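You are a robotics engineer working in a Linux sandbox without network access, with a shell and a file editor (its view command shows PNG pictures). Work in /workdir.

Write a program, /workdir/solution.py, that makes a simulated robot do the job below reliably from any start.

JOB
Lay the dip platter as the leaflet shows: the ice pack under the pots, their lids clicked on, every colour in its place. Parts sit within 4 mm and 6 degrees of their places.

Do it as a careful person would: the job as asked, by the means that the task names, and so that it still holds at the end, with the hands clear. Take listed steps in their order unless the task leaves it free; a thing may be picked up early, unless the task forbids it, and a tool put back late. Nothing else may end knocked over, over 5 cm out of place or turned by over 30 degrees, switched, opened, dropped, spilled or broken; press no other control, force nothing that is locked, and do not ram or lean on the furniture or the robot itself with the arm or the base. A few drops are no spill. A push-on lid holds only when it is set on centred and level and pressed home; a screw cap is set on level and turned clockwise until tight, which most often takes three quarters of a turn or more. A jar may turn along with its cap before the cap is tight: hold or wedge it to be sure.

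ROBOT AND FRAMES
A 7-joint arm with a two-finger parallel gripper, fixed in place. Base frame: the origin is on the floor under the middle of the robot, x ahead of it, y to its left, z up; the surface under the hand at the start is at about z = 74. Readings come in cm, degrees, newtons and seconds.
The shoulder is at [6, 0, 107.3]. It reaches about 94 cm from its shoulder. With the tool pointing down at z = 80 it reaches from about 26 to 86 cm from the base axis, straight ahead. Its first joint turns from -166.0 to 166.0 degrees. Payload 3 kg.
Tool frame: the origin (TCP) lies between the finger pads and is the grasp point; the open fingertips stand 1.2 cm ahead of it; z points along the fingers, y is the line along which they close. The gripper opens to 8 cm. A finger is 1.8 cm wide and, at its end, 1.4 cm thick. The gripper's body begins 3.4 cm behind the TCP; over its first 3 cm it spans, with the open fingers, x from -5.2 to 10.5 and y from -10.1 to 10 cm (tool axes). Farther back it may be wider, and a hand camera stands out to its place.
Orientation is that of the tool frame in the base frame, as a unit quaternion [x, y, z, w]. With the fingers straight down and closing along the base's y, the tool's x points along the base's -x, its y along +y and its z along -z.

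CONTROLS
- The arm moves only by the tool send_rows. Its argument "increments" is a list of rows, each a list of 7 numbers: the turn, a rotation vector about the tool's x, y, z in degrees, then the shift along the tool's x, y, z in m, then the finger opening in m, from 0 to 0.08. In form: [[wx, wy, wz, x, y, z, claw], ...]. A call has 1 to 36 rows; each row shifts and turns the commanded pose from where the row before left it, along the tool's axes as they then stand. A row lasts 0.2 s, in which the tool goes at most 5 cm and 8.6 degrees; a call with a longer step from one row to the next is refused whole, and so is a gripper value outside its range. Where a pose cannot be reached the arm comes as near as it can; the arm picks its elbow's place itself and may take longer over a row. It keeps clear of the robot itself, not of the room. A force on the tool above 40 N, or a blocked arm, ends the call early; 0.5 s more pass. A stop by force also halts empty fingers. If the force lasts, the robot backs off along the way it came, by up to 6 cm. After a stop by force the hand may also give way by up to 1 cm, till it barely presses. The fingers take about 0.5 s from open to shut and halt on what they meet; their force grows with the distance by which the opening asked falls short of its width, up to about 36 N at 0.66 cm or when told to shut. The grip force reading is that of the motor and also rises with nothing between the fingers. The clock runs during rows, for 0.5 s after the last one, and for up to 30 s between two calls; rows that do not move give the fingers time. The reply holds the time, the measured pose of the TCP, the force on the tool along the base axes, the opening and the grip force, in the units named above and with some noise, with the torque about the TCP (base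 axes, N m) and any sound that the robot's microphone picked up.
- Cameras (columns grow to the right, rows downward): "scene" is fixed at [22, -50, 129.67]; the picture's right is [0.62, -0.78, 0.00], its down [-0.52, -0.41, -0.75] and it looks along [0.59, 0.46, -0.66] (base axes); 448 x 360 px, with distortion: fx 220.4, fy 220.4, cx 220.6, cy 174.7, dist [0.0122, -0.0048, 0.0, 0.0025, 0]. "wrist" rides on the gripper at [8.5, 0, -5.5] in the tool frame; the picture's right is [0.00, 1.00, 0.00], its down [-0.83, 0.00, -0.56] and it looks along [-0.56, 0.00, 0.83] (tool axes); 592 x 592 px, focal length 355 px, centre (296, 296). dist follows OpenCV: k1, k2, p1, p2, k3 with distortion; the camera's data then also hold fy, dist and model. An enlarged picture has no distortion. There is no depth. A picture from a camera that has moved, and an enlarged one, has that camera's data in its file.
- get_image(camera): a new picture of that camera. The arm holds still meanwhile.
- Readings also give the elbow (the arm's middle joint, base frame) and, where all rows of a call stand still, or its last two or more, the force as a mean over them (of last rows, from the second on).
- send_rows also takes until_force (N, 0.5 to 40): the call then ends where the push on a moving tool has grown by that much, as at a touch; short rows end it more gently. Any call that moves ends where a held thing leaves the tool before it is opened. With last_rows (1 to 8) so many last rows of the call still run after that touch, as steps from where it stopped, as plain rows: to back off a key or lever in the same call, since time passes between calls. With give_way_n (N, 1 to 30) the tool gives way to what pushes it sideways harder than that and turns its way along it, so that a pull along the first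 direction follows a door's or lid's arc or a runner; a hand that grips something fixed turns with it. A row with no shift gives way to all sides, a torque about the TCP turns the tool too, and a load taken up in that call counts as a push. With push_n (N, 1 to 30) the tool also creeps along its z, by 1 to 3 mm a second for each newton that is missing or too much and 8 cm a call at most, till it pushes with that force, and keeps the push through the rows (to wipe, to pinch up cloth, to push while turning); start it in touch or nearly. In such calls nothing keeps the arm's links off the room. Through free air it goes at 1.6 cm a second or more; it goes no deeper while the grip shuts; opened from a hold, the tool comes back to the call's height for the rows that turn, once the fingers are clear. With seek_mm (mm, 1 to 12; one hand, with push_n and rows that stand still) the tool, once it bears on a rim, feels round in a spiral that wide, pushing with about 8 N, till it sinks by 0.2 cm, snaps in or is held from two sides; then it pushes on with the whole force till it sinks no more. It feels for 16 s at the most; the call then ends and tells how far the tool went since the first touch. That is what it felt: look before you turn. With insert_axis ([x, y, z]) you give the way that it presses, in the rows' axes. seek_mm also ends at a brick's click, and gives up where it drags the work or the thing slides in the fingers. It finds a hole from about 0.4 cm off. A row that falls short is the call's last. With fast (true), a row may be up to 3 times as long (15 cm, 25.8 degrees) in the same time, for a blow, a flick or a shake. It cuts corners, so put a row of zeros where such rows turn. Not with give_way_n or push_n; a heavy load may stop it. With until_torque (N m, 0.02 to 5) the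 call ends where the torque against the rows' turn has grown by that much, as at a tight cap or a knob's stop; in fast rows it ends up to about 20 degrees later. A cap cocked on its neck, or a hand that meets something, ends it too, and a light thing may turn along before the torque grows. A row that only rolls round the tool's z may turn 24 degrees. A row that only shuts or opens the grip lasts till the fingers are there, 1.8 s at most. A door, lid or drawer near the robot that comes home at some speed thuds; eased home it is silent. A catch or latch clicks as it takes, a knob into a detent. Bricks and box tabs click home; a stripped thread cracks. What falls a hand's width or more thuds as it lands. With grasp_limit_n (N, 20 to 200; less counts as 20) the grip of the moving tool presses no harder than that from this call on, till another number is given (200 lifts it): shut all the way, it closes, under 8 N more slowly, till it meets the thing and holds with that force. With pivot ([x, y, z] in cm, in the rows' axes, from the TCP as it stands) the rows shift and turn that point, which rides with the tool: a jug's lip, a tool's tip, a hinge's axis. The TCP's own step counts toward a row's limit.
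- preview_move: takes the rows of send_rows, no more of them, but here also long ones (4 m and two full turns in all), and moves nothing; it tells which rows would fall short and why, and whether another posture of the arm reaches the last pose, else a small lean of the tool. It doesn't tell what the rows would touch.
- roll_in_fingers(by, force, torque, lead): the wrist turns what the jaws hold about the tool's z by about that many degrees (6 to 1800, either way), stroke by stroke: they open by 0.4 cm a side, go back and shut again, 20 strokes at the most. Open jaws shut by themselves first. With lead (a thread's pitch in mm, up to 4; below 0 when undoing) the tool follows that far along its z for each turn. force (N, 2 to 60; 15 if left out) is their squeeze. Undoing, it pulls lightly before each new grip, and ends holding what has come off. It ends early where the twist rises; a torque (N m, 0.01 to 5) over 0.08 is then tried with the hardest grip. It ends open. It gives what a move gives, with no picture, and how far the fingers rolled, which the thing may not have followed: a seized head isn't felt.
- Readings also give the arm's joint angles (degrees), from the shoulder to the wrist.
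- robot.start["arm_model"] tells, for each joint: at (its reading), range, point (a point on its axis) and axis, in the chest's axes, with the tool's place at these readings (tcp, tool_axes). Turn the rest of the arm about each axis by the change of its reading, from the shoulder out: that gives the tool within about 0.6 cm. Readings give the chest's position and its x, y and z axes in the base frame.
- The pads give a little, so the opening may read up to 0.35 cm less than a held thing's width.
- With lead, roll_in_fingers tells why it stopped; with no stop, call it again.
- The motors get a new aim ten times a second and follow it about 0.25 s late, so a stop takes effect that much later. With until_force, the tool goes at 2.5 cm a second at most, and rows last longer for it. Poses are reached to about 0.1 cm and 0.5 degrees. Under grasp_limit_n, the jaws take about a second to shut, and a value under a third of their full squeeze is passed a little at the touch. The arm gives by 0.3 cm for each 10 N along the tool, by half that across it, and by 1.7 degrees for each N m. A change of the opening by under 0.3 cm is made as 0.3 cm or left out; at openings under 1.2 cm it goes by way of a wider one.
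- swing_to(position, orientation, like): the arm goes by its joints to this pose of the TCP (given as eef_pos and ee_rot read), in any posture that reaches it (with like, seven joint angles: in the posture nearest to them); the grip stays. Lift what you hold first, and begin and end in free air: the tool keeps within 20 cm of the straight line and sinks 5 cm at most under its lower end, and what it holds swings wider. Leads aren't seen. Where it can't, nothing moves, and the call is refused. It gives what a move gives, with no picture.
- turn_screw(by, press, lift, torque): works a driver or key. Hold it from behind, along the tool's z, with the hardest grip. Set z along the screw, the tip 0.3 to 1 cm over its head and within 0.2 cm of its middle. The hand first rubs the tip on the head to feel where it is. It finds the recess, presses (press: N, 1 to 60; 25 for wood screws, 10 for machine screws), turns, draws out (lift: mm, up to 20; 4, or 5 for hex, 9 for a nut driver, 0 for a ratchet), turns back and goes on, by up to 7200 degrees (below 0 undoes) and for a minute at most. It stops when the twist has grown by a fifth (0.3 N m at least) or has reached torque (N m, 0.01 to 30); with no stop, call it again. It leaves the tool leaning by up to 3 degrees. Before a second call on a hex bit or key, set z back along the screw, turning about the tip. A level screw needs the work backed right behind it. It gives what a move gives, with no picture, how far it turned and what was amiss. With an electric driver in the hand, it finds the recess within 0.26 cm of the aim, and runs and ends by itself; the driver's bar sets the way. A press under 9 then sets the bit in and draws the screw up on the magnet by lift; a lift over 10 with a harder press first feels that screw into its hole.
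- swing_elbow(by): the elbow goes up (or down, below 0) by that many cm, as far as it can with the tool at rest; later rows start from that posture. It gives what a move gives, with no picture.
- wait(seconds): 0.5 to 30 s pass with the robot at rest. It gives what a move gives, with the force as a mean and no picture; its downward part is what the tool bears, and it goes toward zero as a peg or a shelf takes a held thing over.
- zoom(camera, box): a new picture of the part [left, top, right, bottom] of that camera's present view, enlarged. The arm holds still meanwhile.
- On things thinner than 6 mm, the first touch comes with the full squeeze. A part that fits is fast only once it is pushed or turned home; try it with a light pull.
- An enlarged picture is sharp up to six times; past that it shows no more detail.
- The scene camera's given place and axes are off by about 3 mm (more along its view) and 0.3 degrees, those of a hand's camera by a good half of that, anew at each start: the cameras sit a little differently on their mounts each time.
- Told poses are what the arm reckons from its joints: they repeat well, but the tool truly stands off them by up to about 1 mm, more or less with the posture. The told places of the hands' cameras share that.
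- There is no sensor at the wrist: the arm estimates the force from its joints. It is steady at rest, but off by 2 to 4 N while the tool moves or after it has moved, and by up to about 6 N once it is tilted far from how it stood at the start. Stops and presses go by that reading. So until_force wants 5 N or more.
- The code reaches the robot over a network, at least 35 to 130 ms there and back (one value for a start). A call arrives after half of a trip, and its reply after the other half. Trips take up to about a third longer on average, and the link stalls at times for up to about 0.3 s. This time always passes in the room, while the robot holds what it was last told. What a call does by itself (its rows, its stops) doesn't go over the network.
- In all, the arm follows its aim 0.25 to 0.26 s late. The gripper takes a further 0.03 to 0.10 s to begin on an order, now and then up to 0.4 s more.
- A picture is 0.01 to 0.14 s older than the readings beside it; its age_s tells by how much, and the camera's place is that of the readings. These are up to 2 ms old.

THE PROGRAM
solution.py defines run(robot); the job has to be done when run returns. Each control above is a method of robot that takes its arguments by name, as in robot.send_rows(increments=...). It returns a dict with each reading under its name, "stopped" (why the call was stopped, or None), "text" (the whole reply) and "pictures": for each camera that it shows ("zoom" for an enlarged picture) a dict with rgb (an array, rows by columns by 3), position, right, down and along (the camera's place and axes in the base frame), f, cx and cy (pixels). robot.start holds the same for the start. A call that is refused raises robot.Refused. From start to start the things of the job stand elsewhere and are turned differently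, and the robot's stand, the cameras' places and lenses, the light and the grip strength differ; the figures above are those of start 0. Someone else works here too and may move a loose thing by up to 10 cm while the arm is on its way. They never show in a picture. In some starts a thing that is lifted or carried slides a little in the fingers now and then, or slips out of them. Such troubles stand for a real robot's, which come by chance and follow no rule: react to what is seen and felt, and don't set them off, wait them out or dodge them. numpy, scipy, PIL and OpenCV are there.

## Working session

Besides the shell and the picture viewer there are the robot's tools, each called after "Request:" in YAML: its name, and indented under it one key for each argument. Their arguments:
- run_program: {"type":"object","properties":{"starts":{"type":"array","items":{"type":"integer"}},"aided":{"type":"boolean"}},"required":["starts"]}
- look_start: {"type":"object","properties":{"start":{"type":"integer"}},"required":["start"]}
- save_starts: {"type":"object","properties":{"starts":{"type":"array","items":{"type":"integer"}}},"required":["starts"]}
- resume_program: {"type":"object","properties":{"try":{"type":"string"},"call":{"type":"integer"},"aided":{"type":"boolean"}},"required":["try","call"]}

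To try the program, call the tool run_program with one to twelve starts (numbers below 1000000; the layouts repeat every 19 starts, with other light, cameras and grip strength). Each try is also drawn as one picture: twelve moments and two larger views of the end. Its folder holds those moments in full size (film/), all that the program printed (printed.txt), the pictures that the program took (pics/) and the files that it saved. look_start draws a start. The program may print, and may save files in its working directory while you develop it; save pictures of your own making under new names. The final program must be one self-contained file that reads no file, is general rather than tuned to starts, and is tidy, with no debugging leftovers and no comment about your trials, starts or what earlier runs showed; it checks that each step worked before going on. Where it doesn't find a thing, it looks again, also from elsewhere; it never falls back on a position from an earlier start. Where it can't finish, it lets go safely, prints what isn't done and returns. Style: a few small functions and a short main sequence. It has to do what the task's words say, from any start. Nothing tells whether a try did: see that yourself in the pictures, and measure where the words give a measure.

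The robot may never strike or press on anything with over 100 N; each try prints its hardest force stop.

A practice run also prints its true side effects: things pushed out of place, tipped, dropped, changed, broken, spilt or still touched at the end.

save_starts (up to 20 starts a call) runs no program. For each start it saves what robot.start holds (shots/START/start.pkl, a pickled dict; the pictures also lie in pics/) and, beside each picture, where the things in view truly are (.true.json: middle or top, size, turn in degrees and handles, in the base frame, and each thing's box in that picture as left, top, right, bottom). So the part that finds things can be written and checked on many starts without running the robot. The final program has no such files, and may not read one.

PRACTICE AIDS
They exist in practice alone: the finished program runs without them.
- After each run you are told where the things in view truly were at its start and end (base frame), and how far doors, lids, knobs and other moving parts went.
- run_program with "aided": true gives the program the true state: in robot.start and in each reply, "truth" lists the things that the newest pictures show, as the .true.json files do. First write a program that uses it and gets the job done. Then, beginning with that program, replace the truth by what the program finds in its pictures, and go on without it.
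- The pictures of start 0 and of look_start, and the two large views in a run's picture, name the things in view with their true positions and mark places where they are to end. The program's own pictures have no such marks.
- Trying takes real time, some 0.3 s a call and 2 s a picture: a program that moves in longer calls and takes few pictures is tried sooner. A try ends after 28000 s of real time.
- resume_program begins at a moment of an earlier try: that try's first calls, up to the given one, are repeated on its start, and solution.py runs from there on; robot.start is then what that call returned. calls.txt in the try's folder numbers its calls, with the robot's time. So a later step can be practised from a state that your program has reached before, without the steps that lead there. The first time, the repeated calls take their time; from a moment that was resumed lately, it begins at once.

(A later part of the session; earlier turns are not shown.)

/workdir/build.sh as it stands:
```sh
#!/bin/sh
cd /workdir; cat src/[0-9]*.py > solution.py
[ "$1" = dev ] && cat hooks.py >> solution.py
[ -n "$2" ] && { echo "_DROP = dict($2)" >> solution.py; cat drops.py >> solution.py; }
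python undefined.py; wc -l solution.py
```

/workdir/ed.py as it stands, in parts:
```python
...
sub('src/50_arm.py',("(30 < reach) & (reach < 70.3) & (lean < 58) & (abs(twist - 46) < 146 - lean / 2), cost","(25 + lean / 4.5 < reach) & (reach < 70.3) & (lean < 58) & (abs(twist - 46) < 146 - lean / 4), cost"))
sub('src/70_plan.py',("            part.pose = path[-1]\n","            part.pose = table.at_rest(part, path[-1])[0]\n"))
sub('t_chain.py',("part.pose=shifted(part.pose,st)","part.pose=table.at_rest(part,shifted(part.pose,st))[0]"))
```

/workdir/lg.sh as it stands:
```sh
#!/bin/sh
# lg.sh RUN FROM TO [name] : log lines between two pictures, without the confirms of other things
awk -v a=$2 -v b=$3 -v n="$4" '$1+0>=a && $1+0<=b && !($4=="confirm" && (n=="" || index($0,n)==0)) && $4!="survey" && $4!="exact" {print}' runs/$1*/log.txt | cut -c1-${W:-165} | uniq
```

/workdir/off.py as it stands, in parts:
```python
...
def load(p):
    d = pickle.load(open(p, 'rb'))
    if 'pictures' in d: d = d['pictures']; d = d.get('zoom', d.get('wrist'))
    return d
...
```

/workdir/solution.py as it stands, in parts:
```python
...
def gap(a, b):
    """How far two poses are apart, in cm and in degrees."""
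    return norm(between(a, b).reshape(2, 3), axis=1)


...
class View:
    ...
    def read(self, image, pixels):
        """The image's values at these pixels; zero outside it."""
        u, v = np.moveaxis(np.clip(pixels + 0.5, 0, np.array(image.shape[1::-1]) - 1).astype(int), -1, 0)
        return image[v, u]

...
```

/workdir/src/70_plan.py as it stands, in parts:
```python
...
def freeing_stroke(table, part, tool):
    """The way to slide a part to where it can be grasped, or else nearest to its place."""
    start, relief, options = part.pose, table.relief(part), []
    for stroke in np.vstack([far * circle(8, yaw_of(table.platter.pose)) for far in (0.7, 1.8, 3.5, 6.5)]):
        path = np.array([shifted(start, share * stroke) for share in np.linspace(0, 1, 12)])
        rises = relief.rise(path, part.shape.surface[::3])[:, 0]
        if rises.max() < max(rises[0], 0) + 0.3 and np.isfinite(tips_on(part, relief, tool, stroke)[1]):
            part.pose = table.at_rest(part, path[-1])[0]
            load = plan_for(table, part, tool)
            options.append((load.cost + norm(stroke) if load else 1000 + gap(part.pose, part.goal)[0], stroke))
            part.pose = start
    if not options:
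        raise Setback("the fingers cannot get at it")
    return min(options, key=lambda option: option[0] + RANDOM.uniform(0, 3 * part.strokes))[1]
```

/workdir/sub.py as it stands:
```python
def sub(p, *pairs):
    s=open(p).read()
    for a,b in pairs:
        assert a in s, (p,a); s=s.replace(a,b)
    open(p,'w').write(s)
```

```bash
cd /workdir && sed -n 44,64p runs/048_start127/calls.txt | cut -c1-260; cat drops.py | head -80; ./lg.sh 048_start127 57 95 ice | head -40
```

```text
44 100.9 s send_rows
45 105.5 s send_rows
46 106.6 s wait
47 106.7 s get_image
48 109.2 s send_rows
49 110.2 s send_rows
50 111.2 s send_rows
51 113.5 s send_rows
52 114.7 s send_rows
53 115.8 s wait
54 115.9 s get_image
55 117.4 s send_rows
56 118.8 s send_rows
57 122.1 s send_rows
58 123.2 s wait
59 123.3 s get_image
60 126.1 s send_rows
61 127.1 s send_rows
62 128.2 s send_rows
63 130.6 s send_rows
64 131.6 s send_rows

# ---- deliberate drops
_R = np.random.default_rng()
_follow = Arm.follow
def _dfollow(arm, path, **o):
    k = _D.get('count')
    if arm.load and k is not None:
        if k < len(path) and not o:
            _D['count'] = None; part = arm.load.part; part._dropped = getattr(part, '_dropped', 0) + 1
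            path = list(path[:k + 2])
            steps = [(between(a, b).reshape(2, 3) @ a[:3, :3]) for a, b in zip([arm.aim, *path], path)]
            rows = [[*sw, *sh / 100, (0 if i < k else min(arm.width + 0.7, 8)) / 100] for i, (sh, sw) in enumerate(steps)]
            arm.note(arm.robot.send_rows(increments=np.array(rows + [[0] * 6 + rows[-1][-1:]] * 2).tolist())); arm.aim = arm.pose
            _log('DROP', part.name, _st(arm.pose @ arm.load.pose))
            part.pose, arm.load = arm.pose @ arm.load.pose, None
            raise Setback('dropped on purpose')
        _D['count'] = k - len(path)
    return _follow(arm, path, **o)
Arm.follow = _dfollow
def _arm_drop(r, arm, table, load):
    if not getattr(load.part, '_dropped', 0) and _R.random() < _DROP.get(load.part.name.split()[-1], 0): _D['count'] = int(_R.integers(0, 34 if load.part.name == 'spoon' else 22))
_wrap(None, 'pick_up', _arm_drop)
for _n in 'follow_slide', 'follow_swing': _wrap(None, _n, None, lambda *a: _D.update(count=None))
_lay_all, _recover = lay_all, recover
def recover(arm, table, part):
    _D['recs'] = _D.get('recs', 0) + 1
    if _D['recs'] > 9 + 4 * ('bundle' in part.name or part.name == 'divider') or _tm.time() - _D['t0'] > _DROP.get('limit', 6000): raise Setback('too many recoveries')
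    _recover(arm, table, part)
_fa = find_again
def find_again(arm, table, part):
    _D['fa'] = _D.get('fa', 0) + 1
    if _D['fa'] > _D['recs'] + 1: raise Setback('cut')
    return _fa(arm, table, part)
def _try(arm, table, parts):
    _D['recs'] = _D['fa'] = 0
    try: _lay_all(arm, table, parts); return True
    except Setback as e:
        _log('FAILED', e); print('FAILED', e)
        if arm.load or parts[0].name in ('ice pack', 'pot holder') or 'pot' in parts[0].name: raise
def lay_all(arm, table, parts):
    if parts[0].name != 'spoon' or not _DROP.get('cycles'): return _try(arm, table, parts)
    for k, part in enumerate(list(parts)):
        for n in range(_DROP['cycles']):
            if _tm.time() - _D['t0'] > _DROP.get('limit', 6000): break
            part._dropped = 0
            if not _try(arm, table, [part]): break
            _log('RECOVERED', _D['recs'])
            if n + 1 < _DROP['cycles']:
                try: carry_over(arm, table, plan_for(table, part, arm.pose, aside=True)); part.detours = 0; part.misses = part.misses[:1]; part.doubts = []
                except Setback: _D['recs'] = _D['fa'] = 0; recover(arm, table, part)
if len(_DROP) > 1:
    def look_over(arm, table): return True
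_lift = Arm.lift
def _slift(arm, height):
    l = arm.load
    if l and height == 2.5 and l.part.name == 'spoon' and l.part.pose[2, 2] > 0.99 and l.width < 1 and l.spot is None and _R.random() < _DROP.get('slide', 0):
        far = _R.uniform(0.8, 2.4); arm.load = None; arm.grip(arm.width + 0.6); arm.move_exactly(shifted(arm.aim, far * EZ)); arm.grip(0.0, grasp_limit_n=32); arm.load = l
        _log('SLIDE', far, arm.width); _lift(arm, height); l.part._dropped = 1
    else: _lift(arm, height)
Arm.lift = _slift
_wrap(None, 'sticks_in', lambda r, v, s: _log('  STICKS', r, v.read(v.free, v.project(s + np.linspace(0.1 * EZ, 0.8 * EZ, 5))).sum()))
_la2 = lay_all
def lay_all(arm, table, parts):
    if parts[0].name.split()[-1] == _DROP.get('stop'): raise Setback('stop here')
    if parts[0].name.split()[-1] not in _DROP.get('skip', ''): _la2(arm, table, parts)
 57 c308 t688 confirm ice pack True [0.7, 0.68] [4.82 3.83 2.73] ERR [ 0.21  0.26 -0.23] yaw -1.6 tilt 9/11 
 57 c308 t688 plan ice pack NONE
 57 c308 t688 STROKE ice pack [-0.5   0.49  0.  ]
 57 c314 t721     send_rows stopped in row 8: the force on the tool changed by None F [0.4, -0.3, 0.8] w 0.92 [4.87 3.63 6.47]
 57 c314 t721   lower (2.3, 0.2) left 1.26 F [ 0.4 -0.3  0.8]
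 57 c316 t728 recover
 63 c343 t768 search ice pack True [0.36, 0.71, 0.69, 0.7, 0.69, 0.75] [4.21 3.94 2.98] ERR [-0.03  0.12  0.05] yaw 0.3 tilt 11/11
 65 c351 t794 confirm ice pack True [0.59, 0.48] [4.45 3.7  3.99] ERR [ 0.05 -0.22  1.02] yaw 0.5 tilt 22/11 
 65 c351 t794 plan ice pack NONE
 65 c351 t794 STROKE ice pack [ 0.5  -0.49 -0.  ]
 65 c357 t828   lower (2.3, 0.2) left 0.06 F [1.1 1.3 2. ]
 65 c359 t835 recover
 71 c386 t875 search ice pack True [0.37, 0.36, 0.73, 0.73, 0.73, 0.72, 0.74] [4.64 3.8  2.99] ERR [-0.02  0.09  0.03] yaw 0.1 tilt 11/11
 73 c394 t901 confirm ice pack True [0.81, 0.81] [4.61 3.76 2.99] ERR [-0.04  0.04  0.03] yaw 0.3 tilt 12/11 
 73 c394 t901 plan ice pack NONE
 73 c394 t901 STROKE ice pack [-0.  -3.5 -0. ]
 73 c398 t929     send_rows stopped in row 11: the force on the tool changed b None F [0.0, -0.3, 1.6] w 1.0 [4.62 3.54 6.41]
 73 c398 t929   lower (2.3, 0.2) left 0.86 F [ 0.  -0.3  1.6]
 73 c399 t932     send_rows stopped in row 12: the force on the tool passed it None F [0.5, 0.0, 2.3] w 1.0 [4.55 1.78 5.92]
 73 c400 t934 recover
 73 c405 t944   joints [-2.8, 18.6, 48.1, 106.5, 4.0, 78.5, 44.4]
 79 c427 t974 search ice pack True [0.5, 0.7, 0.71, 0.7, 0.68, 0.5, 0.7, 0.77] [4.68 2.22 2.57] ERR [0.06 0.12 0.03] yaw -0.5 tilt 9/9
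 81 c435 t1000 confirm ice pack True [0.56, 0.72, 0.38, 0.37] [4.66 2.18 2.56] ERR [0.09 0.08 0.02] yaw -0.7 tilt 9/9 off 2.71 8.8
 81 c435 t1000 plan ice pack NONE
 81 c435 t1000 STROKE ice pack [ 0.  -1.8 -0. ]
 81 c441 t1033     send_rows stopped in row 11: the force on the tool changed b None F [0.0, -0.8, 0.7] w 1.0 [4.67 2.16 5.94]
 81 c441 t1033   lower (2.3, 0.2) left 0.89 F [ 0.  -0.8  0.7]
 81 c443 t1040 recover
 81 c448 t1050   joints [-4.7, 20.9, 50.8, 105.7, 1.6, 79.1, 46.5]
 87 c470 t1080 search ice pack True [0.71, 0.71, 0.72, 0.71, 0.71, 0.57, 0.45, 0.77] [4.77 0.64 2.49] ERR [0.04 0.18 0.03] yaw -0.0 tilt 9/8
 89 c478 t1105 confirm ice pack True [0.6, 0.66, 0.32, 0.34] [5.   0.74 2.12] ERR [ 0.3   0.33 -0.34] yaw -2.0 tilt 5/8 off 1.46 5.4
 89 c478 t1105 lies_flat
 89 c483 t1123     send_rows stopped in row 6: the force on the tool changed by None F [0.6, 0.7, 1.4] w 1.0 [ 5.02 -0.03  5.74]
 89 c483 t1123   lower (3.3, 0.2) left 2.65 F [0.6 0.7 1.4]
 89 c488 t1130   rub [-0.   -1.12 -0.  ] [ 5.12 -1.17  5.61] [0.5 1.5 0.5]
 90 c491 t1134 confirm ice pack True [0.79, 0.77, 0.75, 0.73] [4.97 0.31 0.8 ] ERR [ 0.07  0.17 -0.05] yaw -0.0 tilt 0/0 off 0.32 0.1
 90 c491 t1134   base True q 0.88 vis 0.53 [-0.02 -0.06  0.04] ERR [-0.02  0.1  -0.01] yaw -0.1 tilt 0/0
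 90 c491 t1134 CHECK ice pack off 0.38 0.0
 90 c491 t1134 lies_flat
 90 c495 t1142     send_rows stopped in row 17: the force on the tool changed b None F [-0.1, 0.7, 3.6] w 1.0 [ 4.95 -0.05  3.87]
```

```bash
cd /workdir && cat src/00_head.py src/25_things.py src/40_world.py src/50_arm.py src/60_survey.py
```

```text
"""Lays the dip platter in the order and the colours that its leaflet shows."""
from collections import namedtuple
from contextlib import suppress
from copy import copy
from dataclasses import dataclass, field
from functools import cached_property, lru_cache
from itertools import permutations, product

import cv2
import numpy as np
from numpy.linalg import inv, norm
from scipy.spatial.transform import Rotation


# ---------------------------------------------------------------- how the things lie and are held

HALF_TURNS, ALL_TURNS = [flat(), flat(yaw=180)], [flat(yaw=yaw) for yaw in range(0, 360, 15)]

# A point between the pads, the line they close along, the width there, the drawback, and how much deeper one pad has to reach.
Grip = namedtuple("Grip", "core line width drawback offset", defaults=[0.0])


@dataclass(eq=False)
class Kind:
    grips: tuple = ()
    twins: tuple = (flat(),)    # the turns that leave it as it was
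    rests: tuple = (flat(),)    # how it can lie on level ground
    stands: tuple = ((flat(), 0),)      # how it may be put down there, and the drawback
    seats: tuple = ()           # where the boards have a stand for it
    ends: tuple = ()            # where the fingertips can bear on it, if not on its middle
    wobble: float = 8.0         # how far it may lean where it is found, in degrees
    short: float = 0.45         # how far short of its place it may be let go
    sag: float = 1.7            # how far it may slide down in the fingers without leaving them
    room: float = None          # how far off its place it may lie, if that place does not hold it
    drop: float = 0.0           # how far it has to slide in by itself, where the fingers can't follow
    squeeze: float = 32.0       # how hard it is gripped, in newtons
    rolls: bool = False         # about its x
    clicks: bool = False
    from_front: bool = False    # whether it is carried low along the platter's front, not over the pots
    feels: bool = False         # whether it can feel its way in by sliding over the rim
    peg: bool = False           # whether it goes into a narrow hole with a long end, which may swing in the fingers


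@dataclass(eq=False)
class Thing:
    name: str
    shape: Shape
    pose: np.ndarray = None
    kind: Kind = Kind(wobble=0)
    base: object = None       # what it belongs in or on,
    place: np.ndarray = None  # and where
    laid: bool = False        # whether it is home there
    pressed: bool = False     # whether it was pressed since it was last put down
    fitting: list = field(default_factory=list)     # the parts that belong in or on it
    detours: int = 0          # how often it was put down elsewhere
    nudges: int = 0           # how often it was drawn towards its place
    strokes: int = 0          # how often it was drawn aside
    misses: list = field(default_factory=list)      # the grasps that failed
    doubts: list = field(default_factory=list)      # where it was thought to be when something went wrong

    @property
    def goal(self):
        return self.base.pose @ self.place

    @property
    def riders(self):
        return [part for part in self.fitting if part.laid]

    @property
    def twisted(self):
        """Whether it may be turned about its length, as a peg may be that was picked up more than once."""
        return self.kind.peg and len(self.misses) > 1

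    def move_to(self, at):
        for rider in self.riders:
            rider.move_to(at @ inv(self.pose) @ rider.pose)
        self.pose = at


def make_parts():
    """The parts by their sort; their places are given by the leaflet."""
    ice = Kind([Grip((0, 0, z), EX, 5.55, z) for z in (0.8, 1.0)], HALF_TURNS, room=0.29, drop=4.0)
    holder = Kind([Grip((0, 4.4, z), way, 1.8, z) for z in (1.4, 1.9) for way in circle(12)[:6]], HALF_TURNS)
    leaning, on_side, upturned = pose(0.62 * EZ, turn(-15 * EX)), pose((0, 2.6, 2.4), turn(90 * EX)), pose(5.15 * EZ, turn(180 * EX))
    pot = Kind([Grip((0, 0, z), EX, 4.8, drawback) for z, drawback in [(3.8, 0), (4.4, 0.6), (2.6, 4), (1.3, 8)]], ALL_TURNS,
               [flat(), upturned, on_side], [(flat(), 0), (leaning, 4), (on_side, 40)], short=1.0, feels=True)
    lid = Kind([Grip((0, 0, z), EX, 5.5, 4 * z) for z in (0.75, 1.0, 1.25)], ALL_TURNS, short=0.6, clicks=True)
    lying = [pose((0, -5.6, 0.45), turn(-lean * EX) @ turn(side * EZ)) for lean, side in product((90, 76), (90, -90))]
    handle = [Grip((0, 0, z), way, 0.88, 7 + abs(z - 5) / 2) for z in (1.0, 3.0, 5.0, 6.5) for way in circle(16)[:8]]
    turning = [Grip((0, 0, z), turn(skew * EX) @ EY, abs(skew) / 15, 60) for z, skew in product((1.8, 5.8), (-55, -30, 30, 55))]
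    spoon = Kind([Grip((0, 0, 7.7), EX, 0.88, 0), Grip((0, 0, 8.9), EX, 0.7, 4), Grip((0, 0, 9.4), EY, 2.4, 6), *handle, *turning],
                 rests=[flat(), *lying[:2]], stands=list(zip(lying, (0, 4, 16, 16))), seats=[flat(x, y, 0.8) for x, y in SOCKETS],
                 ends=[9.4 * EZ, 1.8 * EZ], short=1.0, sag=2.8, peg=True, from_front=True)
    flips = HALF_TURNS + [pose(2.8 * EZ, turn(180 * axis)) for axis in (EX, EY)]
    ways_up = [flat(), pose(4.45 * EZ, turn(-90 * EX) @ turn(180 * EZ)), pose((-1.4, 0, 0.2), turn(90 * EY))]
    faces = [Grip((0, y, z), EX, 0.4, 2 * (y + z)) for y, z in [(0, 1.4), (0, 2.2), (1.5, 1.9), (3.3, 1.9)]]
    sides = [Grip((0, y, 1.4), turn(skew * EY) @ EZ, 2.8, 8 + abs(skew) / 4, abs(skew) / 41)
             for y, skew in product((0, 2.5), (0, 12, 16, 20, -12, -16, -20)) if y or skew >= 0]
    divider = Kind(faces + sides, flips, ways_up, list(zip(ways_up, (0, 4))), [flat(x, y, 0.8) for x, y in RACKS], short=0.9, room=0.36)
    flanks = [Grip((x, 0, z), turn(skew * EX) @ EY, 3.35, 5 * z + 3 * x + abs(skew) / 2) for x, z, skew in product((0, 2.2), (1.4, 2.0), (0, -20, 20))]
    bundle = Kind([*flanks, Grip((0, 0, 1.8), EX, 7.0, 32), Grip((0, 0, 3.5), EY, 2.3, 36)],
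                  HALF_TURNS, wobble=4, room=0.29, drop=2.7, squeeze=20, rolls=True)
    vegetables = {"carrot": "orange", "cucumber": "lime", "pepper": "red", "radish": "ivory", "corn": "yellow"}
    dips = {"green": "herb", "blue": "cream", "red": "salmon"}
    return {
        "ice": [Thing("ice pack", ice_shape(), kind=ice)],
        "holder": [Thing("pot holder", holder_shape(), kind=holder)],
        "pots": [Thing(f"{colour} pot", pot_shape(colour, dip), kind=pot) for colour, dip in dips.items()],
        "lids": [Thing("lid", lid_shape(), kind=lid) for _ in range(3)],
        "spoons": [Thing("spoon", spoon_shape(), kind=spoon) for _ in range(2)],
        "dividers": [Thing("divider", divider_shape(), kind=divider) for _ in range(4)],
        "bundles": [Thing(f"{name} bundle", bundle_shape(colour), kind=bundle) for name, colour in vegetables.items()],
    }


# ---------------------------------------------------------------- what is known of the table

class Relief:
    """How high the things stand, as maps in which they are grown sideways by each of MARGINS."""
    MARGINS, CELL = (0, 0.1, 0.3, 0.6, 1.4), 0.1
    CORNER, SIZE = np.array([-50, -65]), np.array([900, 1300])

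    def __init__(self, station, things):
        self.back, self.ground = inv(station), station[2, 3]
        points = carry(self.back, np.vstack([carry(thing.pose, thing.shape.surface) for thing in things]))
        heights = np.zeros(self.SIZE, np.float32)
        np.maximum.at(heights, self.cells(points), points[:, 2].astype(np.float32))
        heights = cv2.morphologyEx(heights, cv2.MORPH_CLOSE, np.ones((3, 3)))
        brushes = [cv2.getStructuringElement(cv2.MORPH_ELLIPSE, (round(2 * margin / self.CELL) + 1,) * 2) for margin in self.MARGINS]
        self.maps = np.dstack([np.float16(cv2.dilate(heights, brush)) for brush in brushes])

    def cells(self, points):
        return tuple(np.moveaxis(np.clip((points[..., :2] - self.CORNER) / self.CELL + 0.5, 0, self.SIZE - 1).astype(int), -1, 0))

    def covers(self, poses):
        """Whether the poses are over the table."""
        return (abs((self.back @ poses)[..., :2, 3] - (-8, 0)) < (38, 46)).all(-1)

    def bears(self, at, points):
        """Whether the points, at this pose, have something close under them on all sides of their middle."""
        points = carry(self.back @ at, points)
        borne = points[self.maps[self.cells(points)][:, 2] > points[:, 2] - 0.5] - points.mean(0)
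        return (borne @ circle(8).T).max(0, initial=-1).min() > 0

    def rise(self, poses, points):
        """How far each pose must rise for its points to clear everything, for each margin."""
        poses = (self.back @ poses).astype(np.float32)
        points = np.float32(points) @ poses[:, :3, :3].transpose(0, 2, 1) + poses[:, None, :3, 3]
        return (self.maps[self.cells(points)] - points[..., 2:]).max(1)


def strewn(station, low, high, count, rest=flat()):
    """Guessed poses all over a region of the table."""
    poses = np.tile(rest, (count, 1, 1))
    poses[:, :3, :3] = turn(np.outer(RANDOM.uniform(0, 360, count), EZ)) @ poses[:, :3, :3]
    poses[:, :2, 3] += RANDOM.uniform(low, high, (count, 2))
    return station @ poses


def judged(thing, at, views, others, spread):
    """The fitted pose near at, and how surely the thing is there."""
    at, share = fit(Thing(thing.name, thing.shape, at), views, others, spread)
    return at, share * min(1, 0.5 + colour_share(thing.shape.skin, at[None], views)[0])


def best_pose(thing, guesses, views, others, relief=None):
    """The pose near any of the guesses that suits the pictures best, and how surely."""
    wobble = thing.kind.wobble
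    found = []
    for at in likely_poses(thing.shape, guesses, views, np.array([1, 1, 0.4, wobble, wobble, 6]), relief):
        found.append(judged(thing, at, views, others, (0.6, 0.6, 0.3, 0.3 + wobble, 0.3 + wobble, 3)))
    return max(found, key=lambda pair: pair[1])


class Table:
    """The things on the table, where they were last seen."""
    SURE = 0.36

    def __init__(self):
        self.boards, self.platter = Thing("boards", boards_shape()), Thing("platter", platter_shape())
        self.leaflet, self.parts = Thing("leaflet", leaflet_shape()), make_parts()
        self.loose = sum(self.parts.values(), [])
        self.things = [self.boards, self.platter, self.leaflet, *self.loose]
        self.first_views, self.first_finds = [], []     # how it all looked at the start

    def others(self, *without):
        return [thing for thing in self.things if thing.pose is not None and thing not in without]

    def relief(self, *without):
        return Relief(self.boards.pose, self.others(*without))

    def floor_under(self, points):
        """The height of the table, the board or the platter's floor there."""
        table, raised = self.boards.pose[2, 3], False
        for thing in [thing for thing in (self.boards, self.platter) if thing.pose is not None]:
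            inside = carry(inv(thing.pose), np.atleast_2d(points) * (1, 1, 0) + (table + 0.4) * EZ)
            raised |= thing.shape.hides(inside, inside, 0)
        return table + 0.8 * raised

    def guesses(self, thing):
        """Lots of guessed poses, in a batch for each way that the thing can lie, each with what it may rest on."""
        station = self.boards.pose
        if thing is self.platter:
            yield scatter([station], (5, 5, 0, 0, 0, 12), 5000), None
        elif thing is self.leaflet:
            yield scatter([station @ pose((15, 0, 0.1), turn(-60 * EY))], (4, 7, 0, 0, 0, 10), 5000), None
        else:
            middle, rests = pose(thing.shape.surface.mean(0)), thing.kind.rests
            overhanging = [part for part in self.parts["pots"] + self.parts["lids"] if part.laid]
            batches = [(rest, 0, []) for rest in rests] + [(rests[-1], 30, [])] + [(rests[-1], 12, overhanging)] * bool(overhanging)
            for rest, tumble, ignored in batches:
                poses = scatter(strewn(station, (-42, -46), (22, 46), 90000, rest @ middle), (0, 0, 0, tumble, tumble, 0), 90000)
                if thing.pose is not None:
                    poses[::2, :2, 3] = (thing.pose @ middle)[:2, 3] + RANDOM.normal(size=(45000, 2)) * RANDOM.choice((2.5, 7, 7), (45000, 1))
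                yield poses @ inv(middle), self.relief(thing, *thing.riders, *ignored)

    def seats(self, thing):
        """The poses in which a stand holds the thing, and by how much it is turned there, as a peg may be once it has been handled."""
        free = thing.kind.peg and bool(thing.misses)
        for seat in [self.boards.pose @ seat for seat in thing.kind.seats] + ([thing.goal] if free else []):
            known = thing.pose is not None and gap(thing.pose, seat)[0] < 1
            for turned in range(0, 360, 30) if free else [0]:
                yield flat(*seat[:3, 3], yaw_of(thing.pose if known else seat) + turned), turned

    def search(self, thing, views):
        """Looks for the thing in its stands and in its place, then all over these views."""
        def rank(find):
            at, sure = find
            tilt = gap(at, self.at_rest(thing, at)[0])[1]
            toppling = tilt > 15 and not ground.bears(at, thing.shape.surface)
            seated = sum(gap(at, self.boards.pose @ seat)[0] < 0.5 for seat in thing.kind.seats)
            return sure + 0.12 * (seated - toppling - sum(gap(at, doubt)[0] < 2 for doubt in thing.doubts)) - min(0.002 * tilt, 0.06)

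        def news(view):
            for old in self.first_views:
                if thing in self.loose and (gap(old.camera, view.camera) < 2).all():
                    return view.since(old.without([], [find for find in self.first_finds if find.name == thing.name]), self.boards.pose[2, 3] + 1)
            return view

        others, ground = self.others(thing, *thing.riders), self.relief(thing, *thing.riders)
        blanked = [news(view).without(others, [other for other in others if other is self.leaflet or other.name == thing.name]) for view in views]
        homes = [seat for seat, _ in self.seats(thing)] + ([thing.goal, thing.pose] if thing.base else [])
        found = [(at, sure + 0.05) for at, sure in (judged(thing, home, blanked, others, (0.3, 0.3, 0.1, 1, 1, 2)) for home in homes)]
        for guesses, relief in self.guesses(thing):
            if max(map(rank, found), default=0) < (0.8 if self.first_views else 0.55):
                found.append(best_pose(thing, guesses, blanked, others, relief))
        return any(self.settle(thing, at, views) for at, sure in sorted(found, key=rank, reverse=True) if sure > self.SURE + 0.1)

    def confirm(self, thing, views, spread=0.35, least=SURE):
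        """Whether the thing is about where it was; refines its pose."""
        tilt = 1 + thing.kind.wobble / 2
        for start in [thing.pose, *(seat for seat, turned in self.seats(thing) if turned and gap(seat, thing.pose)[0] < 1)]:
            at, sure = judged(thing, start, views, self.others(thing), (spread, spread, spread, tilt, tilt, 8 * spread))
            if sure > least:
                return self.settle(thing, at, views)
< truncated lines 256-263 >
...[:3, :3] @ rest[2, :3], EZ))]) @ inv(middle) @ at
        level[2, 3] = np.median(floors) + rest[2, 3]
        return level, at[2, 3] + (floors - points[:, 2]).max()

    def settle(self, thing, at, views):
        """Takes the thing to stand in its stand or lie level on what is under it, unless the pictures speak against that.
        False if it would hang in the air or be off the table."""
        middle = pose(thing.shape.surface.mean(0))
        sight = (views[-1].camera - at @ middle)[:3, 3]
        level, lowest = self.at_rest(thing, at)
        options = [(shifted(at, sight / sight[2] * max(0, lowest - at[2, 3])), thing.kind.wobble / 3 + 0.1, 1.5, 0)]
        for height in [level[2, 3]] + ([thing.goal[2, 3]] if thing.base and gap(at, thing.goal)[0] < 4 else []):
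            start = shifted(level, (height - level[2, 3]) * EZ)
            sink = ((start - at) @ middle)[2, 3]
            if gap(start, at)[1] < 14 and abs(sink) < 1.3:
                options.append((shifted(start, sight * (1, 1, 0) / sight[2] * sink), 0.01, 1.5, 0.12))
        lean, bonus = (0.01, 0.3) if not thing.misses else (1.0, 0.17) if thing.kind.peg else (0.01, 0.06)
        for seat, turned in self.seats(thing):
            if gap(seat @ middle, at @ middle)[0] < 2:
                options.append((seat, lean, 6 if turned or thing.twisted else 0.3, bonus - 0.04 * bool(turned)))
        others = self.others(thing)
        fitted = [(*judged(thing, start, views, others, (0.2, 0.2, 0.01 + lean / 20, lean, lean, yaw)), bonus) for start, lean, yaw, bonus in options]
        at = max(fitted, key=lambda option: option[1] + option[2])[0]
        if thing.kind.rolls:
            at = at @ middle @ pose(axes=turn(-np.degrees(np.arctan2(at[2, 1], at[2, 2])) * EX)) @ inv(middle)
        relief = self.relief(thing)
        if not relief.covers(at @ middle) or relief.rise(at[None], thing.shape.surface[::5])[0, 2] < -0.8:
            return False
        thing.move_to(min((at @ twin for twin in thing.kind.twins), key=lambda at: gap(at, thing.goal)[1]) if thing.base else at)
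        return True

    def refresh(self, views, but=None):
        """Brings the poses of the things that these views should show up to date; gives those that are gone."""
        gone = []
        for thing in self.others(self.boards, but):
            if max(edges_in_view(view, thing, [view.hand, *self.others(thing)])[-1] for view in views) > 0.4:
                if not (self.confirm(thing, views) or self.search(thing, views)):
                    gone.append(thing)
        return gone


# ---------------------------------------------------------------- the arm

SHOULDER = np.array([6, 0, 107.3])


class Setback(Exception):
    """A step did not work."""


def tool_at(x, y, z, heading, lean_x=0.0, lean_y=0.0):
    return pose((x, y, z), turn((lean_x, lean_y, 0)) @ turn(heading * EZ) @ DOWN)


def wrist_turn(tools):
    """How far the hand is turned from facing away from the robot, and that bearing."""
    bearing = np.degrees(np.arctan2(tools[..., 1, 3], tools[..., 0, 3]))
    heading = np.degrees(np.arctan2(-tools[..., 1, 0] - tools[..., 0, 1], tools[..., 1, 1] - tools[..., 0, 0]))
    return (heading - bearing + 135) % 360 - 135, bearing


def stance(tool):
    """The arguments of tool_at for this pose; between two of them the wrist stays within its range."""
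    heading = sum(wrist_turn(tool))
    return np.r_[tool[:3, 3], heading, between(tool_at(0, 0, 0, heading), tool)[3:5]]


def strain(tools):
    """How awkward each pose is for the arm; infinite where it is out of reach."""
    fingers = tools[:, :3, 2]
    flange = tools[:, :3, 3] - 20.7 * fingers - SHOULDER
    reach = np.hypot(dot(flange, fingers), norm(np.cross(flange, fingers), axis=1) - 8.8)
    lean, (twist, _) = np.degrees(np.arccos(np.clip(-fingers[:, 2], -1, 1))), wrist_turn(tools)
    cost = (lean / 14) ** 2 + (twist / 150) ** 2 + 2 * np.maximum(reach - 68.5, 0)
    return np.where((25 + lean / 4.5 < reach) & (reach < 70.3) & (lean < 58) & (abs(twist - 46) < 146 - lean / 4), cost, np.inf)


def within_reach(tool):
    """The pose, drawn in towards the robot if it is too far off."""
    while np.isinf(strain(tool[None])[0]) and norm(tool[:2, 3]) > 60:
        tool = shifted(tool, -0.5 * unit(tool[:3, 3] * (1, 1, 0)))
    return tool


def hand_points(opening):
    return np.vstack([fingers_shape(round(opening, 1)).surface, palm_shape().surface])


class Arm:
    def __init__(self, robot):
        self.robot, self.opening, self.load, self.heard = robot, 8.0, None, ""
        self.note(robot.start)
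        self.aim = self.pose
        self.mount = inv(self.pose) @ camera_of(robot.start["pictures"]["wrist"])
        self.camera_fix, self.gain, self.tangled = pose(), 1.0, False

    def note(self, reply):
        self.pose = pose(reply["eef_pos"], Rotation.from_quat(reply["ee_rot"]).as_matrix())
        self.width, self.force, self.joints = reply["width"], np.array(reply["wrist_force"]), reply["joint angles"]
        self.heard += str(reply.get("heard") or "")

    def follow(self, path, **options):
        """Runs through the poses, one to a row. False if a force stopped it."""
        steps = [(between(a, b).reshape(2, 3) @ a[:3, :3]) for a, b in zip([self.aim, *path], path)]
        rows = [[*swing, *shift / 100, self.opening / 100] for shift, swing in steps]
        for first in range(0, len(rows), 36):
            reply = self.robot.send_rows(increments=np.array(rows[first:first + 36]).tolist(), **options)
            self.note(reply)
            self.aim = self.pose if reply["stopped"] or "push_n" in options else path[first:first + 36][-1]
            if self.load and (self.width < 0.5 * self.load.width or "left the tool" in str(reply["stopped"])):
                self.load.part.pose, self.load = self.pose @ self.load.pose, None
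                raise Setback("it slipped out of the fingers")
            if reply["stopped"]:
                return False
        return True

    def move(self, goal, step=4.0):
        """Goes straight to goal, easing in and out."""
        a, b = stance(self.aim), stance(goal)
        count = int(1.5 * max(norm(b[:3] - a[:3]) / step, norm(b[3:] - a[3:]) / 7.5)) + 2
        shares = np.linspace(0, 1, count + 1)[1:]
        if not self.follow([tool_at(*(a + (b - a) * share)) for share in shares ** 2 * (3 - 2 * shares)]):
            raise Setback("the hand met something")
        if (gap(self.pose, goal) > (0.8, 4)).any():
            self.aim, self.tangled = self.pose, True
            raise Setback("the arm fell short")

    def move_exactly(self, goal):
        self.move(goal, 1.5)
        for _ in range(2):
            if (gap(self.pose, goal) > (0.04, 0.3)).any():
                self.follow([nudged(self.aim, between(self.pose, goal))] * 2)

    def lower(self, depth, step=0.25):
        """Goes down by depth or until it touches; tells how much of the way is left."""
        count, floor = int(depth / step) + 1, self.pose[2, 3] - depth
        self.follow([shifted(self.aim, -depth * (k + 1) / count * EZ) for k in range(count)], until_force=6)
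        return self.pose[2, 3] - floor

    def feel_in(self):
        """Feels round for the way down where the held part bears on a rim; tells how far it sank."""
        height = self.pose[2, 3]
        self.follow([self.aim] * 2, push_n=9, seek_mm=4, insert_axis=(-self.aim[2, :3]).tolist())
        return height - self.pose[2, 3]

    def lift(self, height):
        self.move(within_reach(shifted(self.aim, height * EZ)), 1.5)

    def grip(self, opening, **options):
        self.opening = opening
        self.follow([self.aim], **options)

    def untangle(self, height):
        """Takes the hand up to this height and swings the arm back into the posture that it began in."""
        start = self.robot.start
        with suppress(Setback):
            self.lift(max(height - self.pose[2, 3], 0))
        if self.pose[2, 3] > height - 8:
            with suppress(self.robot.Refused):
                self.note(self.robot.swing_to(position=[*start["eef_pos"][:2], height], orientation=start["ee_rot"], like=start["joint angles"]))
        self.aim, self.tangled = self.pose, False

    def travel(self, goal, relief):
        """Goes up, across and down to goal, just high enough to clear everything, even if the load slides."""
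        if self.tangled or not self.load and abs(self.joints[0]) > 115:
            self.untangle(relief.ground + 34)
        a, b = stance(self.aim), stance(goal)
        points, spare = hand_points(max(self.width, self.opening)), 1.5
        if self.load:
            points, spare = np.vstack([points, carry(self.load.pose, self.load.part.shape.surface[::3])]), self.load.part.kind.sag
        way = np.array([tool_at(*at) for at in np.linspace(a, b, 40)])
        height = max((way[:, 2, 3] + relief.rise(way, points)[:, -1]).max() + spare, relief.ground + 6.5 - (way[:, 2, :3] @ points.T).min())
        for at in a, b:
            self.move(within_reach(tool_at(*at[:2], max(height, at[2]), *at[3:])))
        if height > b[2]:
            self.move(goal, 2.0)

    def picture(self):
        self.note(self.robot.wait(seconds=0.5))
        self.aim = self.pose
        return self.robot.get_image(camera="wrist")["pictures"]["wrist"]

    def view_of(self, picture):
        camera = camera_of(picture)
        return View(picture, camera @ self.camera_fix, camera @ inv(self.mount), self.width, self.gain)

    def look(self):
        return self.view_of(self.picture())

    def pose_to_see(self, point, distance, axes):
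        """The pose with these axes from which the camera looks at the point."""
        return pose(point - axes @ carry(self.mount, distance * EZ), axes)


# ---------------------------------------------------------------- looking the table over

VANTAGES = [(-24, 24, 36, -25, 0), (-1, 30, 32, -12, 0), (0, 0, 30, -12, 0),      # x, y, distance, lean, heading
            (11, 0, 30, -20, 80), (2, -30, 34, -12, 0), (-21, -28, 36, -25, 0)]


def calibrate(arm, pictures):
    """Corrects the camera's given place by where the fingers show, and its colours by their grey."""
    fixes, views = [], [arm.view_of(picture) for picture in pictures]
    arm.gain *= FINGER_GREY / np.median(np.vstack([view.rgb[-120:][~view.free[-120:]] for view in views]), 0)
    for view in views:
        seen, _ = fit(Thing("fingers", finger_edges(arm.width), view.hand.pose), [view], [], [0.2] * 3 + [0.1] * 3, view.camera)
        fixes.append(between(pose(), inv(view.camera) @ view.hand.pose @ inv(seen) @ view.camera))
    arm.camera_fix = arm.camera_fix @ nudged(pose(), np.median(fixes, 0))


def find_boards(arm, table):
    """Finds the grey boards from high up."""
    boards, pictures = table.boards, []
    arm.lift(114 - arm.pose[2, 3])
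    for bearings in (-40, 5, 50), (75, 28, -18, -65):
        for bearing in bearings:
            arm.move(flat(6, yaw=bearing) @ tool_at(44, 0, 116, 0, 0, 8))
            pictures.append(arm.picture())
        calibrate(arm, pictures)
        views = [arm.view_of(picture) for picture in pictures]
        guesses = strewn(flat(z=74), (15, -70), (90, 80), 200000)
        boards.pose, sure = best_pose(boards, guesses[dot(guesses[:, :2, 0], guesses[:, :2, 3]) > 42], views, [])
        if sure > 0.45:
            boards.pose = flat(*boards.pose[:3, 3], yaw_of(boards.pose))
            return views
    raise Setback("the boards were not found")


def look_from(arm, table, point, distance, lean, heading=0):
    """A view of a point that is given in the boards' frame."""
    station = table.boards.pose
    tool = arm.pose_to_see(carry(station, point), distance, (station @ tool_at(0, 0, 0, heading) @ pose(axes=turn(-lean * EY)))[:3, :3])
    with suppress(Setback):
        arm.travel(within_reach(tool), table.relief())
    return arm.look()


def survey(arm, table, things, views=()):
    """Finds these things, looking again from other sides for those that do not show."""
    views = list(views)
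    for aside in 0, 35, -35:
        arm.grip(8.0)
        new = [look_from(arm, table, (x, y, 2), distance, lean, heading + aside) for x, y, distance, lean, heading in VANTAGES]
        table.boards.pose, _ = fit(table.boards, new[1:], table.others(table.boards), (0.5, 0.5, 0.3, 0.01, 0.01, 0.6))
        things = [thing for thing in things if not table.search(thing, views[-2:] + new)]
        views += new
        if not things:
            return views
    raise Setback(f"the {things[0].name} was not found")


def best_order(view, leaflet, things, spots, size):
    """The things in the order in which their colours show at these spots of the leaflet's drawing."""
    def colour_at(points):
        return view.read(view.rgb, view.project(carry(leaflet.pose, DRAWING + DRAWING_SCALE * points))).mean(0)

    paper = colour_at(np.vstack([grid((-8, y, 0), (8, y, 0), (9, 1, 1)) for y in (-17, 17)]))
    patches = np.float32([[colour_at(spot + grid(-size, size, (7, 7, 1))) / paper for spot in spots]])
    hue, saturation, _ = cv2.cvtColor(patches, cv2.COLOR_RGB2HSV)[0].T
    known = np.array([list(COLOURS.values())[int(thing.shape.skin[-1, 6])] for thing in things])
    miss = abs(saturation * np.exp(1j * np.radians(hue)) - (known[:, 2:4].mean(1) * np.exp(1j * np.radians(known[:, 0])))[:, None]) ** 2
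    order = min(permutations(range(len(things))), key=lambda order: miss[order, range(len(spots))].sum())
    return [things[k] for k in order]


def read_leaflet(arm, table):
    """Gives every part its place, the coloured ones as the leaflet's view from above has them."""
    leaflet, platter, parts = table.leaflet, table.platter, table.parts
    for heading in 0, 20, -20:
        view = look_from(arm, table, carry(inv(table.boards.pose) @ leaflet.pose, DRAWING), 28, 15, heading)
        if table.confirm(leaflet, [view]) or table.search(leaflet, [view]):
            break
    else:
        raise Setback("the leaflet could not be read")
    holes, lanes = grid((0, -8.8, 0), (0, 8.8, 0), (1, 3, 1)), grid((-4.6, -10.56, 0.8), (-4.6, 10.56, 0.8), (1, 5, 1))
    parts["pots"] = best_order(view, leaflet, parts["pots"], holes + 5 * EX, np.array([1, 1, 0]))
    parts["bundles"] = best_order(view, leaflet, parts["bundles"], lanes * (1, 1, 0), np.array([2.5, 1, 0]))
    holder, = parts["holder"]
    places = {
        "ice": [(platter, flat(5, 0, 0.8))], "holder": [(platter, flat(5, 0, 4))],
        "pots": [(holder, pose(hole - 1.4 * EZ)) for hole in holes], "lids": [(pot, flat(z=4.45)) for pot in parts["pots"]],
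        "spoons": [(holder, flat(0, y, -1.4)) for y in (4.4, -4.4)], "dividers": [(platter, flat(-4.6, y, 0.8, 90)) for y in SLOTS],
        "bundles": [(platter, pose(lane)) for lane in lanes],
    }
    for sort in parts:
        for part, (base, place) in zip(parts[sort], places[sort]):
            part.base, part.place = base, place
            base.fitting.append(part)
```

```bash
cd /workdir && ls runs/048_start127/pics | sed -n 20,40p; cat sheet.py; cat hooks.py
```

```text
039_wrist.png
044_wrist.json
044_wrist.png
049_wrist.json
049_wrist.png
055_wrist.json
055_wrist.png
060_wrist.json
060_wrist.png
068_wrist.json
068_wrist.png
074_wrist.json
074_wrist.png
084_wrist.json
084_wrist.png
100_wrist.json
100_wrist.png
117_wrist.json
117_wrist.png
135_wrist.json
135_wrist.png
import sys,glob,json,cv2,numpy as np
run=sys.argv[1]; a,b=int(sys.argv[2]),int(sys.argv[3]); size=int(sys.argv[4]) if len(sys.argv)>4 else 256
fs=sorted(glob.glob(f'runs/{run}/pics/*_wrist.png'),key=lambda f:int(f.split('/')[-1].split('_')[0]))
fs=[f for f in fs if a<=int(f.split('/')[-1].split('_')[0])<=b]
ims=[]
for f in fs:
    im=cv2.resize(cv2.imread(f),(size,size),interpolation=cv2.INTER_AREA); cv2.putText(im,f.split('/')[-1][:4],(3,14),0,0.5,(0,0,255),2); ims.append(im)
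n=1280//size
while len(ims)%n: ims.append(0*ims[0])
cv2.imwrite('view/m.png',np.vstack([np.hstack(ims[i:i+n]) for i in range(0,len(ims),n)])); print(len(fs))


# ================= DEV HOOKS =================
import pickle as _pk, time as _tm, traceback as _tb
np.set_printoptions(precision=2, suppress=True, linewidth=200)
_D = dict(n=0, truth=[], arm=None, table=None, t0=_tm.time(), calls=0, clock=0)
_LOG = []
def _log(*a): _LOG.append('%3d c%d t%.0f ' % (_D['n'], _D['calls'], _D['clock']) + ' '.join(str(x) for x in a))
def _tname(t): return {'dip spoon':'spoon','white divider':'divider','clear pot lid':'lid','red pepper bundle':'pepper bundle','white radish bundle':'radish bundle','baby corn bundle':'corn bundle','bamboo platter':'platter'}.get(t['name'], t['name'].replace(' dip', ''))
_H = {'platter':4.8,'ice pack':1.8,'pot holder':2.8,'lid':1.4,'spoon':11.2,'divider':2.8}
def _err(thing, at=None):
    at = thing.pose if at is None else at
    c = [t for t in _D['truth'] if _tname(t) == thing.name]
    if not c or at is None: return ''
    mid = carry(at, (0, 0, _H.get(thing.name, 5.2 if 'pot' in thing.name else 3.45) / 2)); t = min(c, key=lambda t: norm(mid - t['centre']))
    if norm(mid - t['centre']) > 4: return '(true far %s)' % np.array(t['centre'])
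    S = _D['table'].boards.pose
    return 'ERR %s yaw %.1f tilt %.0f/%.0f' % ((mid - t['centre']) @ S[:3, :3], (yaw_of(at) - t['yaw'] - 90 + 90) % 180 - 90, np.degrees(np.arccos(min(1, at[2, 2]))), t['tilt'])
def _st(at): return None if at is None else (inv(_D['table'].boards.pose) @ at)[:3, 3]
class _Robot:
    def __init__(s, r): s.r, s.start, s.Refused = r, r.start, r.Refused
    def __getattr__(s, k):
        def call(**kw):
            rep = getattr(s.r, k)(**kw); _D['calls'] += 1; _D['clock'] = rep.get('clock', _D['clock'])
            _D['text'] = rep.get('text', '')
            if k == 'get_image': _D['truth'] = rep.get('truth', [])
            if rep.get('stopped') or rep.get('heard'): _log('   ', k, str(rep.get('stopped'))[:50], rep.get('heard'), 'F', rep.get('wrist_force'), 'w', rep.get('width'), _st(pose(rep['eef_pos'])) if _D['table'].boards.pose is not None else '')
            return rep
        return call
def _wrap(owner, name, after=None, before=None):
    f = getattr(owner, name) if owner else globals()[name]
    def g(*a, **k):
        if before: before(*a, **k)
        try: r = f(*a, **k)
        except Setback as e:
            _log('  !!', name, e); raise
        if after: after(r, *a, **k)
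        return r
    setattr(owner, name, g) if owner else globals().__setitem__(name, g)
def _pic(r, arm):
    _D['n'] += 1; t = _D['table']
    _pk.dump(dict(pic={k: v for k, v in r.items() if k != 'rgb'}, jpg=cv2.imencode('.png', r['rgb'])[1], fix=arm.camera_fix, mount=arm.mount, gain=arm.gain, width=arm.width, truth=_D['truth'],
                  poses=[x.pose for x in t.things], places=[(x.base and t.things.index(x.base), x.place) for x in t.things], load=arm.load and (t.things.index(arm.load.part), arm.load.pose, None)), open('v%03d.pkl' % _D['n'], 'wb'))
_wrap(Arm, 'picture', _pic)
_wrap(Arm, '__init__', lambda r, a, *k: _D.update(arm=a))
_wrap(Table, '__init__', lambda r, t: _D.update(table=t))
_wrap(None, 'judged', lambda r, *a: _D['js'].append(round(float(r[1]), 2)))
_D['js'] = []
def _js(): j = _D['js'][-8:]; _D['js'] = []; return j
_wrap(Table, 'search', lambda r, t, th, v: _log('search', th.name, r, _js(), _st(th.pose), _err(th)))
_wrap(Table, 'confirm', lambda r, t, th, *a: _log('confirm', th.name, r, _js(), _st(th.pose), _err(th), 'off %.2f %.1f' % tuple(misplacement(th)) if th.base and misplacement(th)[0] < 3 else ''))
_wrap(None, 'plan_for', lambda r, t, p, *a, **k: _log('plan', p.name, *(['NONE'] if r is None else ['PARK' if r.spot is not None else '', 'pick', stance(r.grasp)[3:].round(), 'put', stance(r.target)[3:].round(), 'open %.1f' % r.opening])))
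_wrap(None, 'in_hand', lambda r, *a: _D['js'].append(round(float(r[1]), 2)))
_wrap(None, 'follow_slide', lambda r, l, v: _log('  inhand', _js()[-6:], 'SLID %s' % between(_D['was'], l.pose) if l.view is v else '', 'w', _D['arm'].width, _err(l.part, v.hand.pose @ l.pose)), lambda l, v: _D.update(was=l.pose))
_wrap(None, 'follow_swing', lambda r, l, v: _log('  inhand', 'q %.2f n %d' % (_D['js'][0] if len(_D['js']) > 99 else _D['js'][-1], len(_D['js'])), max(_js()), 'SLID %s' % between(_D['was'], l.pose) if (gap(_D['was'], l.pose) > (0.25, 2)).any() else '', 'w', _D['arm'].width, _err(l.part, v.hand.pose @ l.pose)), lambda l, v: _D.update(was=l.pose, js=[]))
_wrap(None, 'poke_in', lambda r, a, l, t, d: _log('  POKE', r, 'depth %.1f' % d, 'at', between(t, a.pose)[:3] @ t[:3, :3]))
_wrap(None, 'fit', lambda r, *a: _D.update(q=r[1]))
_wrap(None, 'go_in', lambda r, a, l, *k: _log('  go_in', r, 'dz %.2f' % (a.pose - l.target)[2, 3]))
_wrap(None, 'rub', lambda r, a, s: _log('  rub', np.array(s)[-1], _st(a.pose), a.force))
_wrap(Arm, 'feel_in', lambda r, a: _log('  FEEL sank %.2f' % r, _D['text'][:160].replace('\n', ' ')))
_wrap(None, 'check', lambda r, a, t, p: _log('CHECK', p.name, 'off %.2f %.1f' % tuple(misplacement(p))))
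_wrap(None, 'find_base', lambda r, t, p, v: _log('  base', r, 'q %.2f' % _D['q'], 'vis %.2f' % edges_in_view(v, p.base, [v.hand, *t.others(p.base)])[-1], _st(p.base.pose), _err(p.base)))
_wrap(Arm, 'lower', lambda r, a, *k: _log('  lower', k, 'left %.2f' % r, 'F', a.force))
_wrap(Arm, 'move_exactly', lambda r, a, g: gap(a.pose, g)[0] > 0.06 and _log('  exact', between(g, a.pose)))
_wrap(None, 'freeing_stroke', lambda r, t, p, *a: _log('STROKE', p.name, r @ t.boards.pose[:3, :3]))
for _n in ('press_on', 'lies_flat', 'recover', 'survey', 'draw_home', 'look_over', 'put_aside'): _wrap(None, _n, None, (lambda n: lambda *a, **k: _log(n))(_n))
_run = run
for _n in ('pick_up', 'put_down', 'hover_over'): _wrap(None, _n)
def run(robot):
    try: _run(_Robot(robot))
    except Exception: print(_tb.format_exc()[-900:]); _log(_tb.format_exc())
    finally:
        print('pics', _D['n'], 'calls', _D['calls'], 'real %.0f' % (_tm.time() - _D['t0']))
        open('log.txt', 'w').write('\n'.join(_LOG) + '\n')
_wrap(Arm, 'untangle', lambda r, a, h: _log('  untangled', a.joints), lambda a, h: (_log('UNTANGLE', a.tangled, a.joints), print('untangle', a.tangled, a.joints)))
_wrap(Arm, 'travel', lambda r, a, *k: abs(a.joints[2]) > 45 and _log('  joints', a.joints))
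_wrap(None, 'find_mouth', lambda r, a, t, p, v: _log('MOUTH', 'FLIPPED' if p.pose[:3, 2] @ _D['was'][:3, 2] < 0 else 'kept', _err(p)), lambda a, t, p, v: _D.update(was=p.pose))
```

```bash
cd /workdir && python sheet.py 048_start127 44 74 420 && python - <<'E'
import pickle
for n in range(11,16):
    d=pickle.load(open(f'runs/048_start127/v{n:03d}.pkl','rb'))
    print(n,[(t['centre'],t['yaw'],t['tilt']) for t in d['truth'] if 'ice' in t['name']], d['width'])
E
```

```text
6
11 [([66.7, 46.0, 75.7], -90.0, 0)] 6.0
12 [([66.7, 46.0, 75.7], -90.0, 0)] 6.0
13 [([66.7, 49.1, 75.7], -90.0, 0)] 5.58
14 [([73.2, 18.7, 84.7], -91.0, 1)] 5.58
15 [([73.0, 19.0, 77.8], -90.0, 11)] 6.19
```

View /workdir/view/m.png

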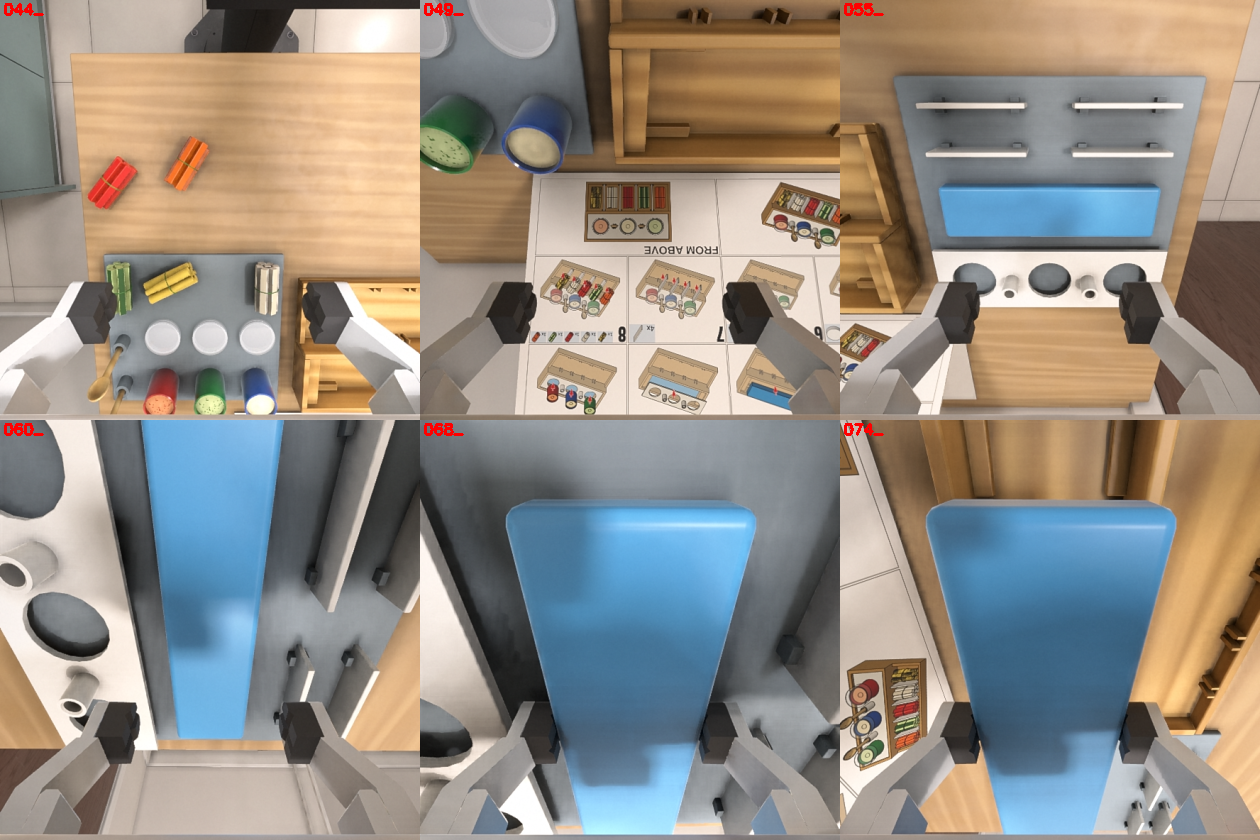

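```bash
cd /workdir && cp -r src src_v12 && python - <<'E'
exec(open('sub.py').read())
sub('src/70_plan.py',("1000 + gap(part.pose, part.goal)[0], stroke))","1000 + (1 + part.kind.drop) * gap(part.pose, part.goal)[0], stroke))"))
E
./build.sh && grep -n -i -E "truth|pickle|debug|open\(|start [0-9]" solution.py; cp solution.py final_v2.py
```

```text
undefined set()
unused {'run', '__init__'}
1719 solution.py
```

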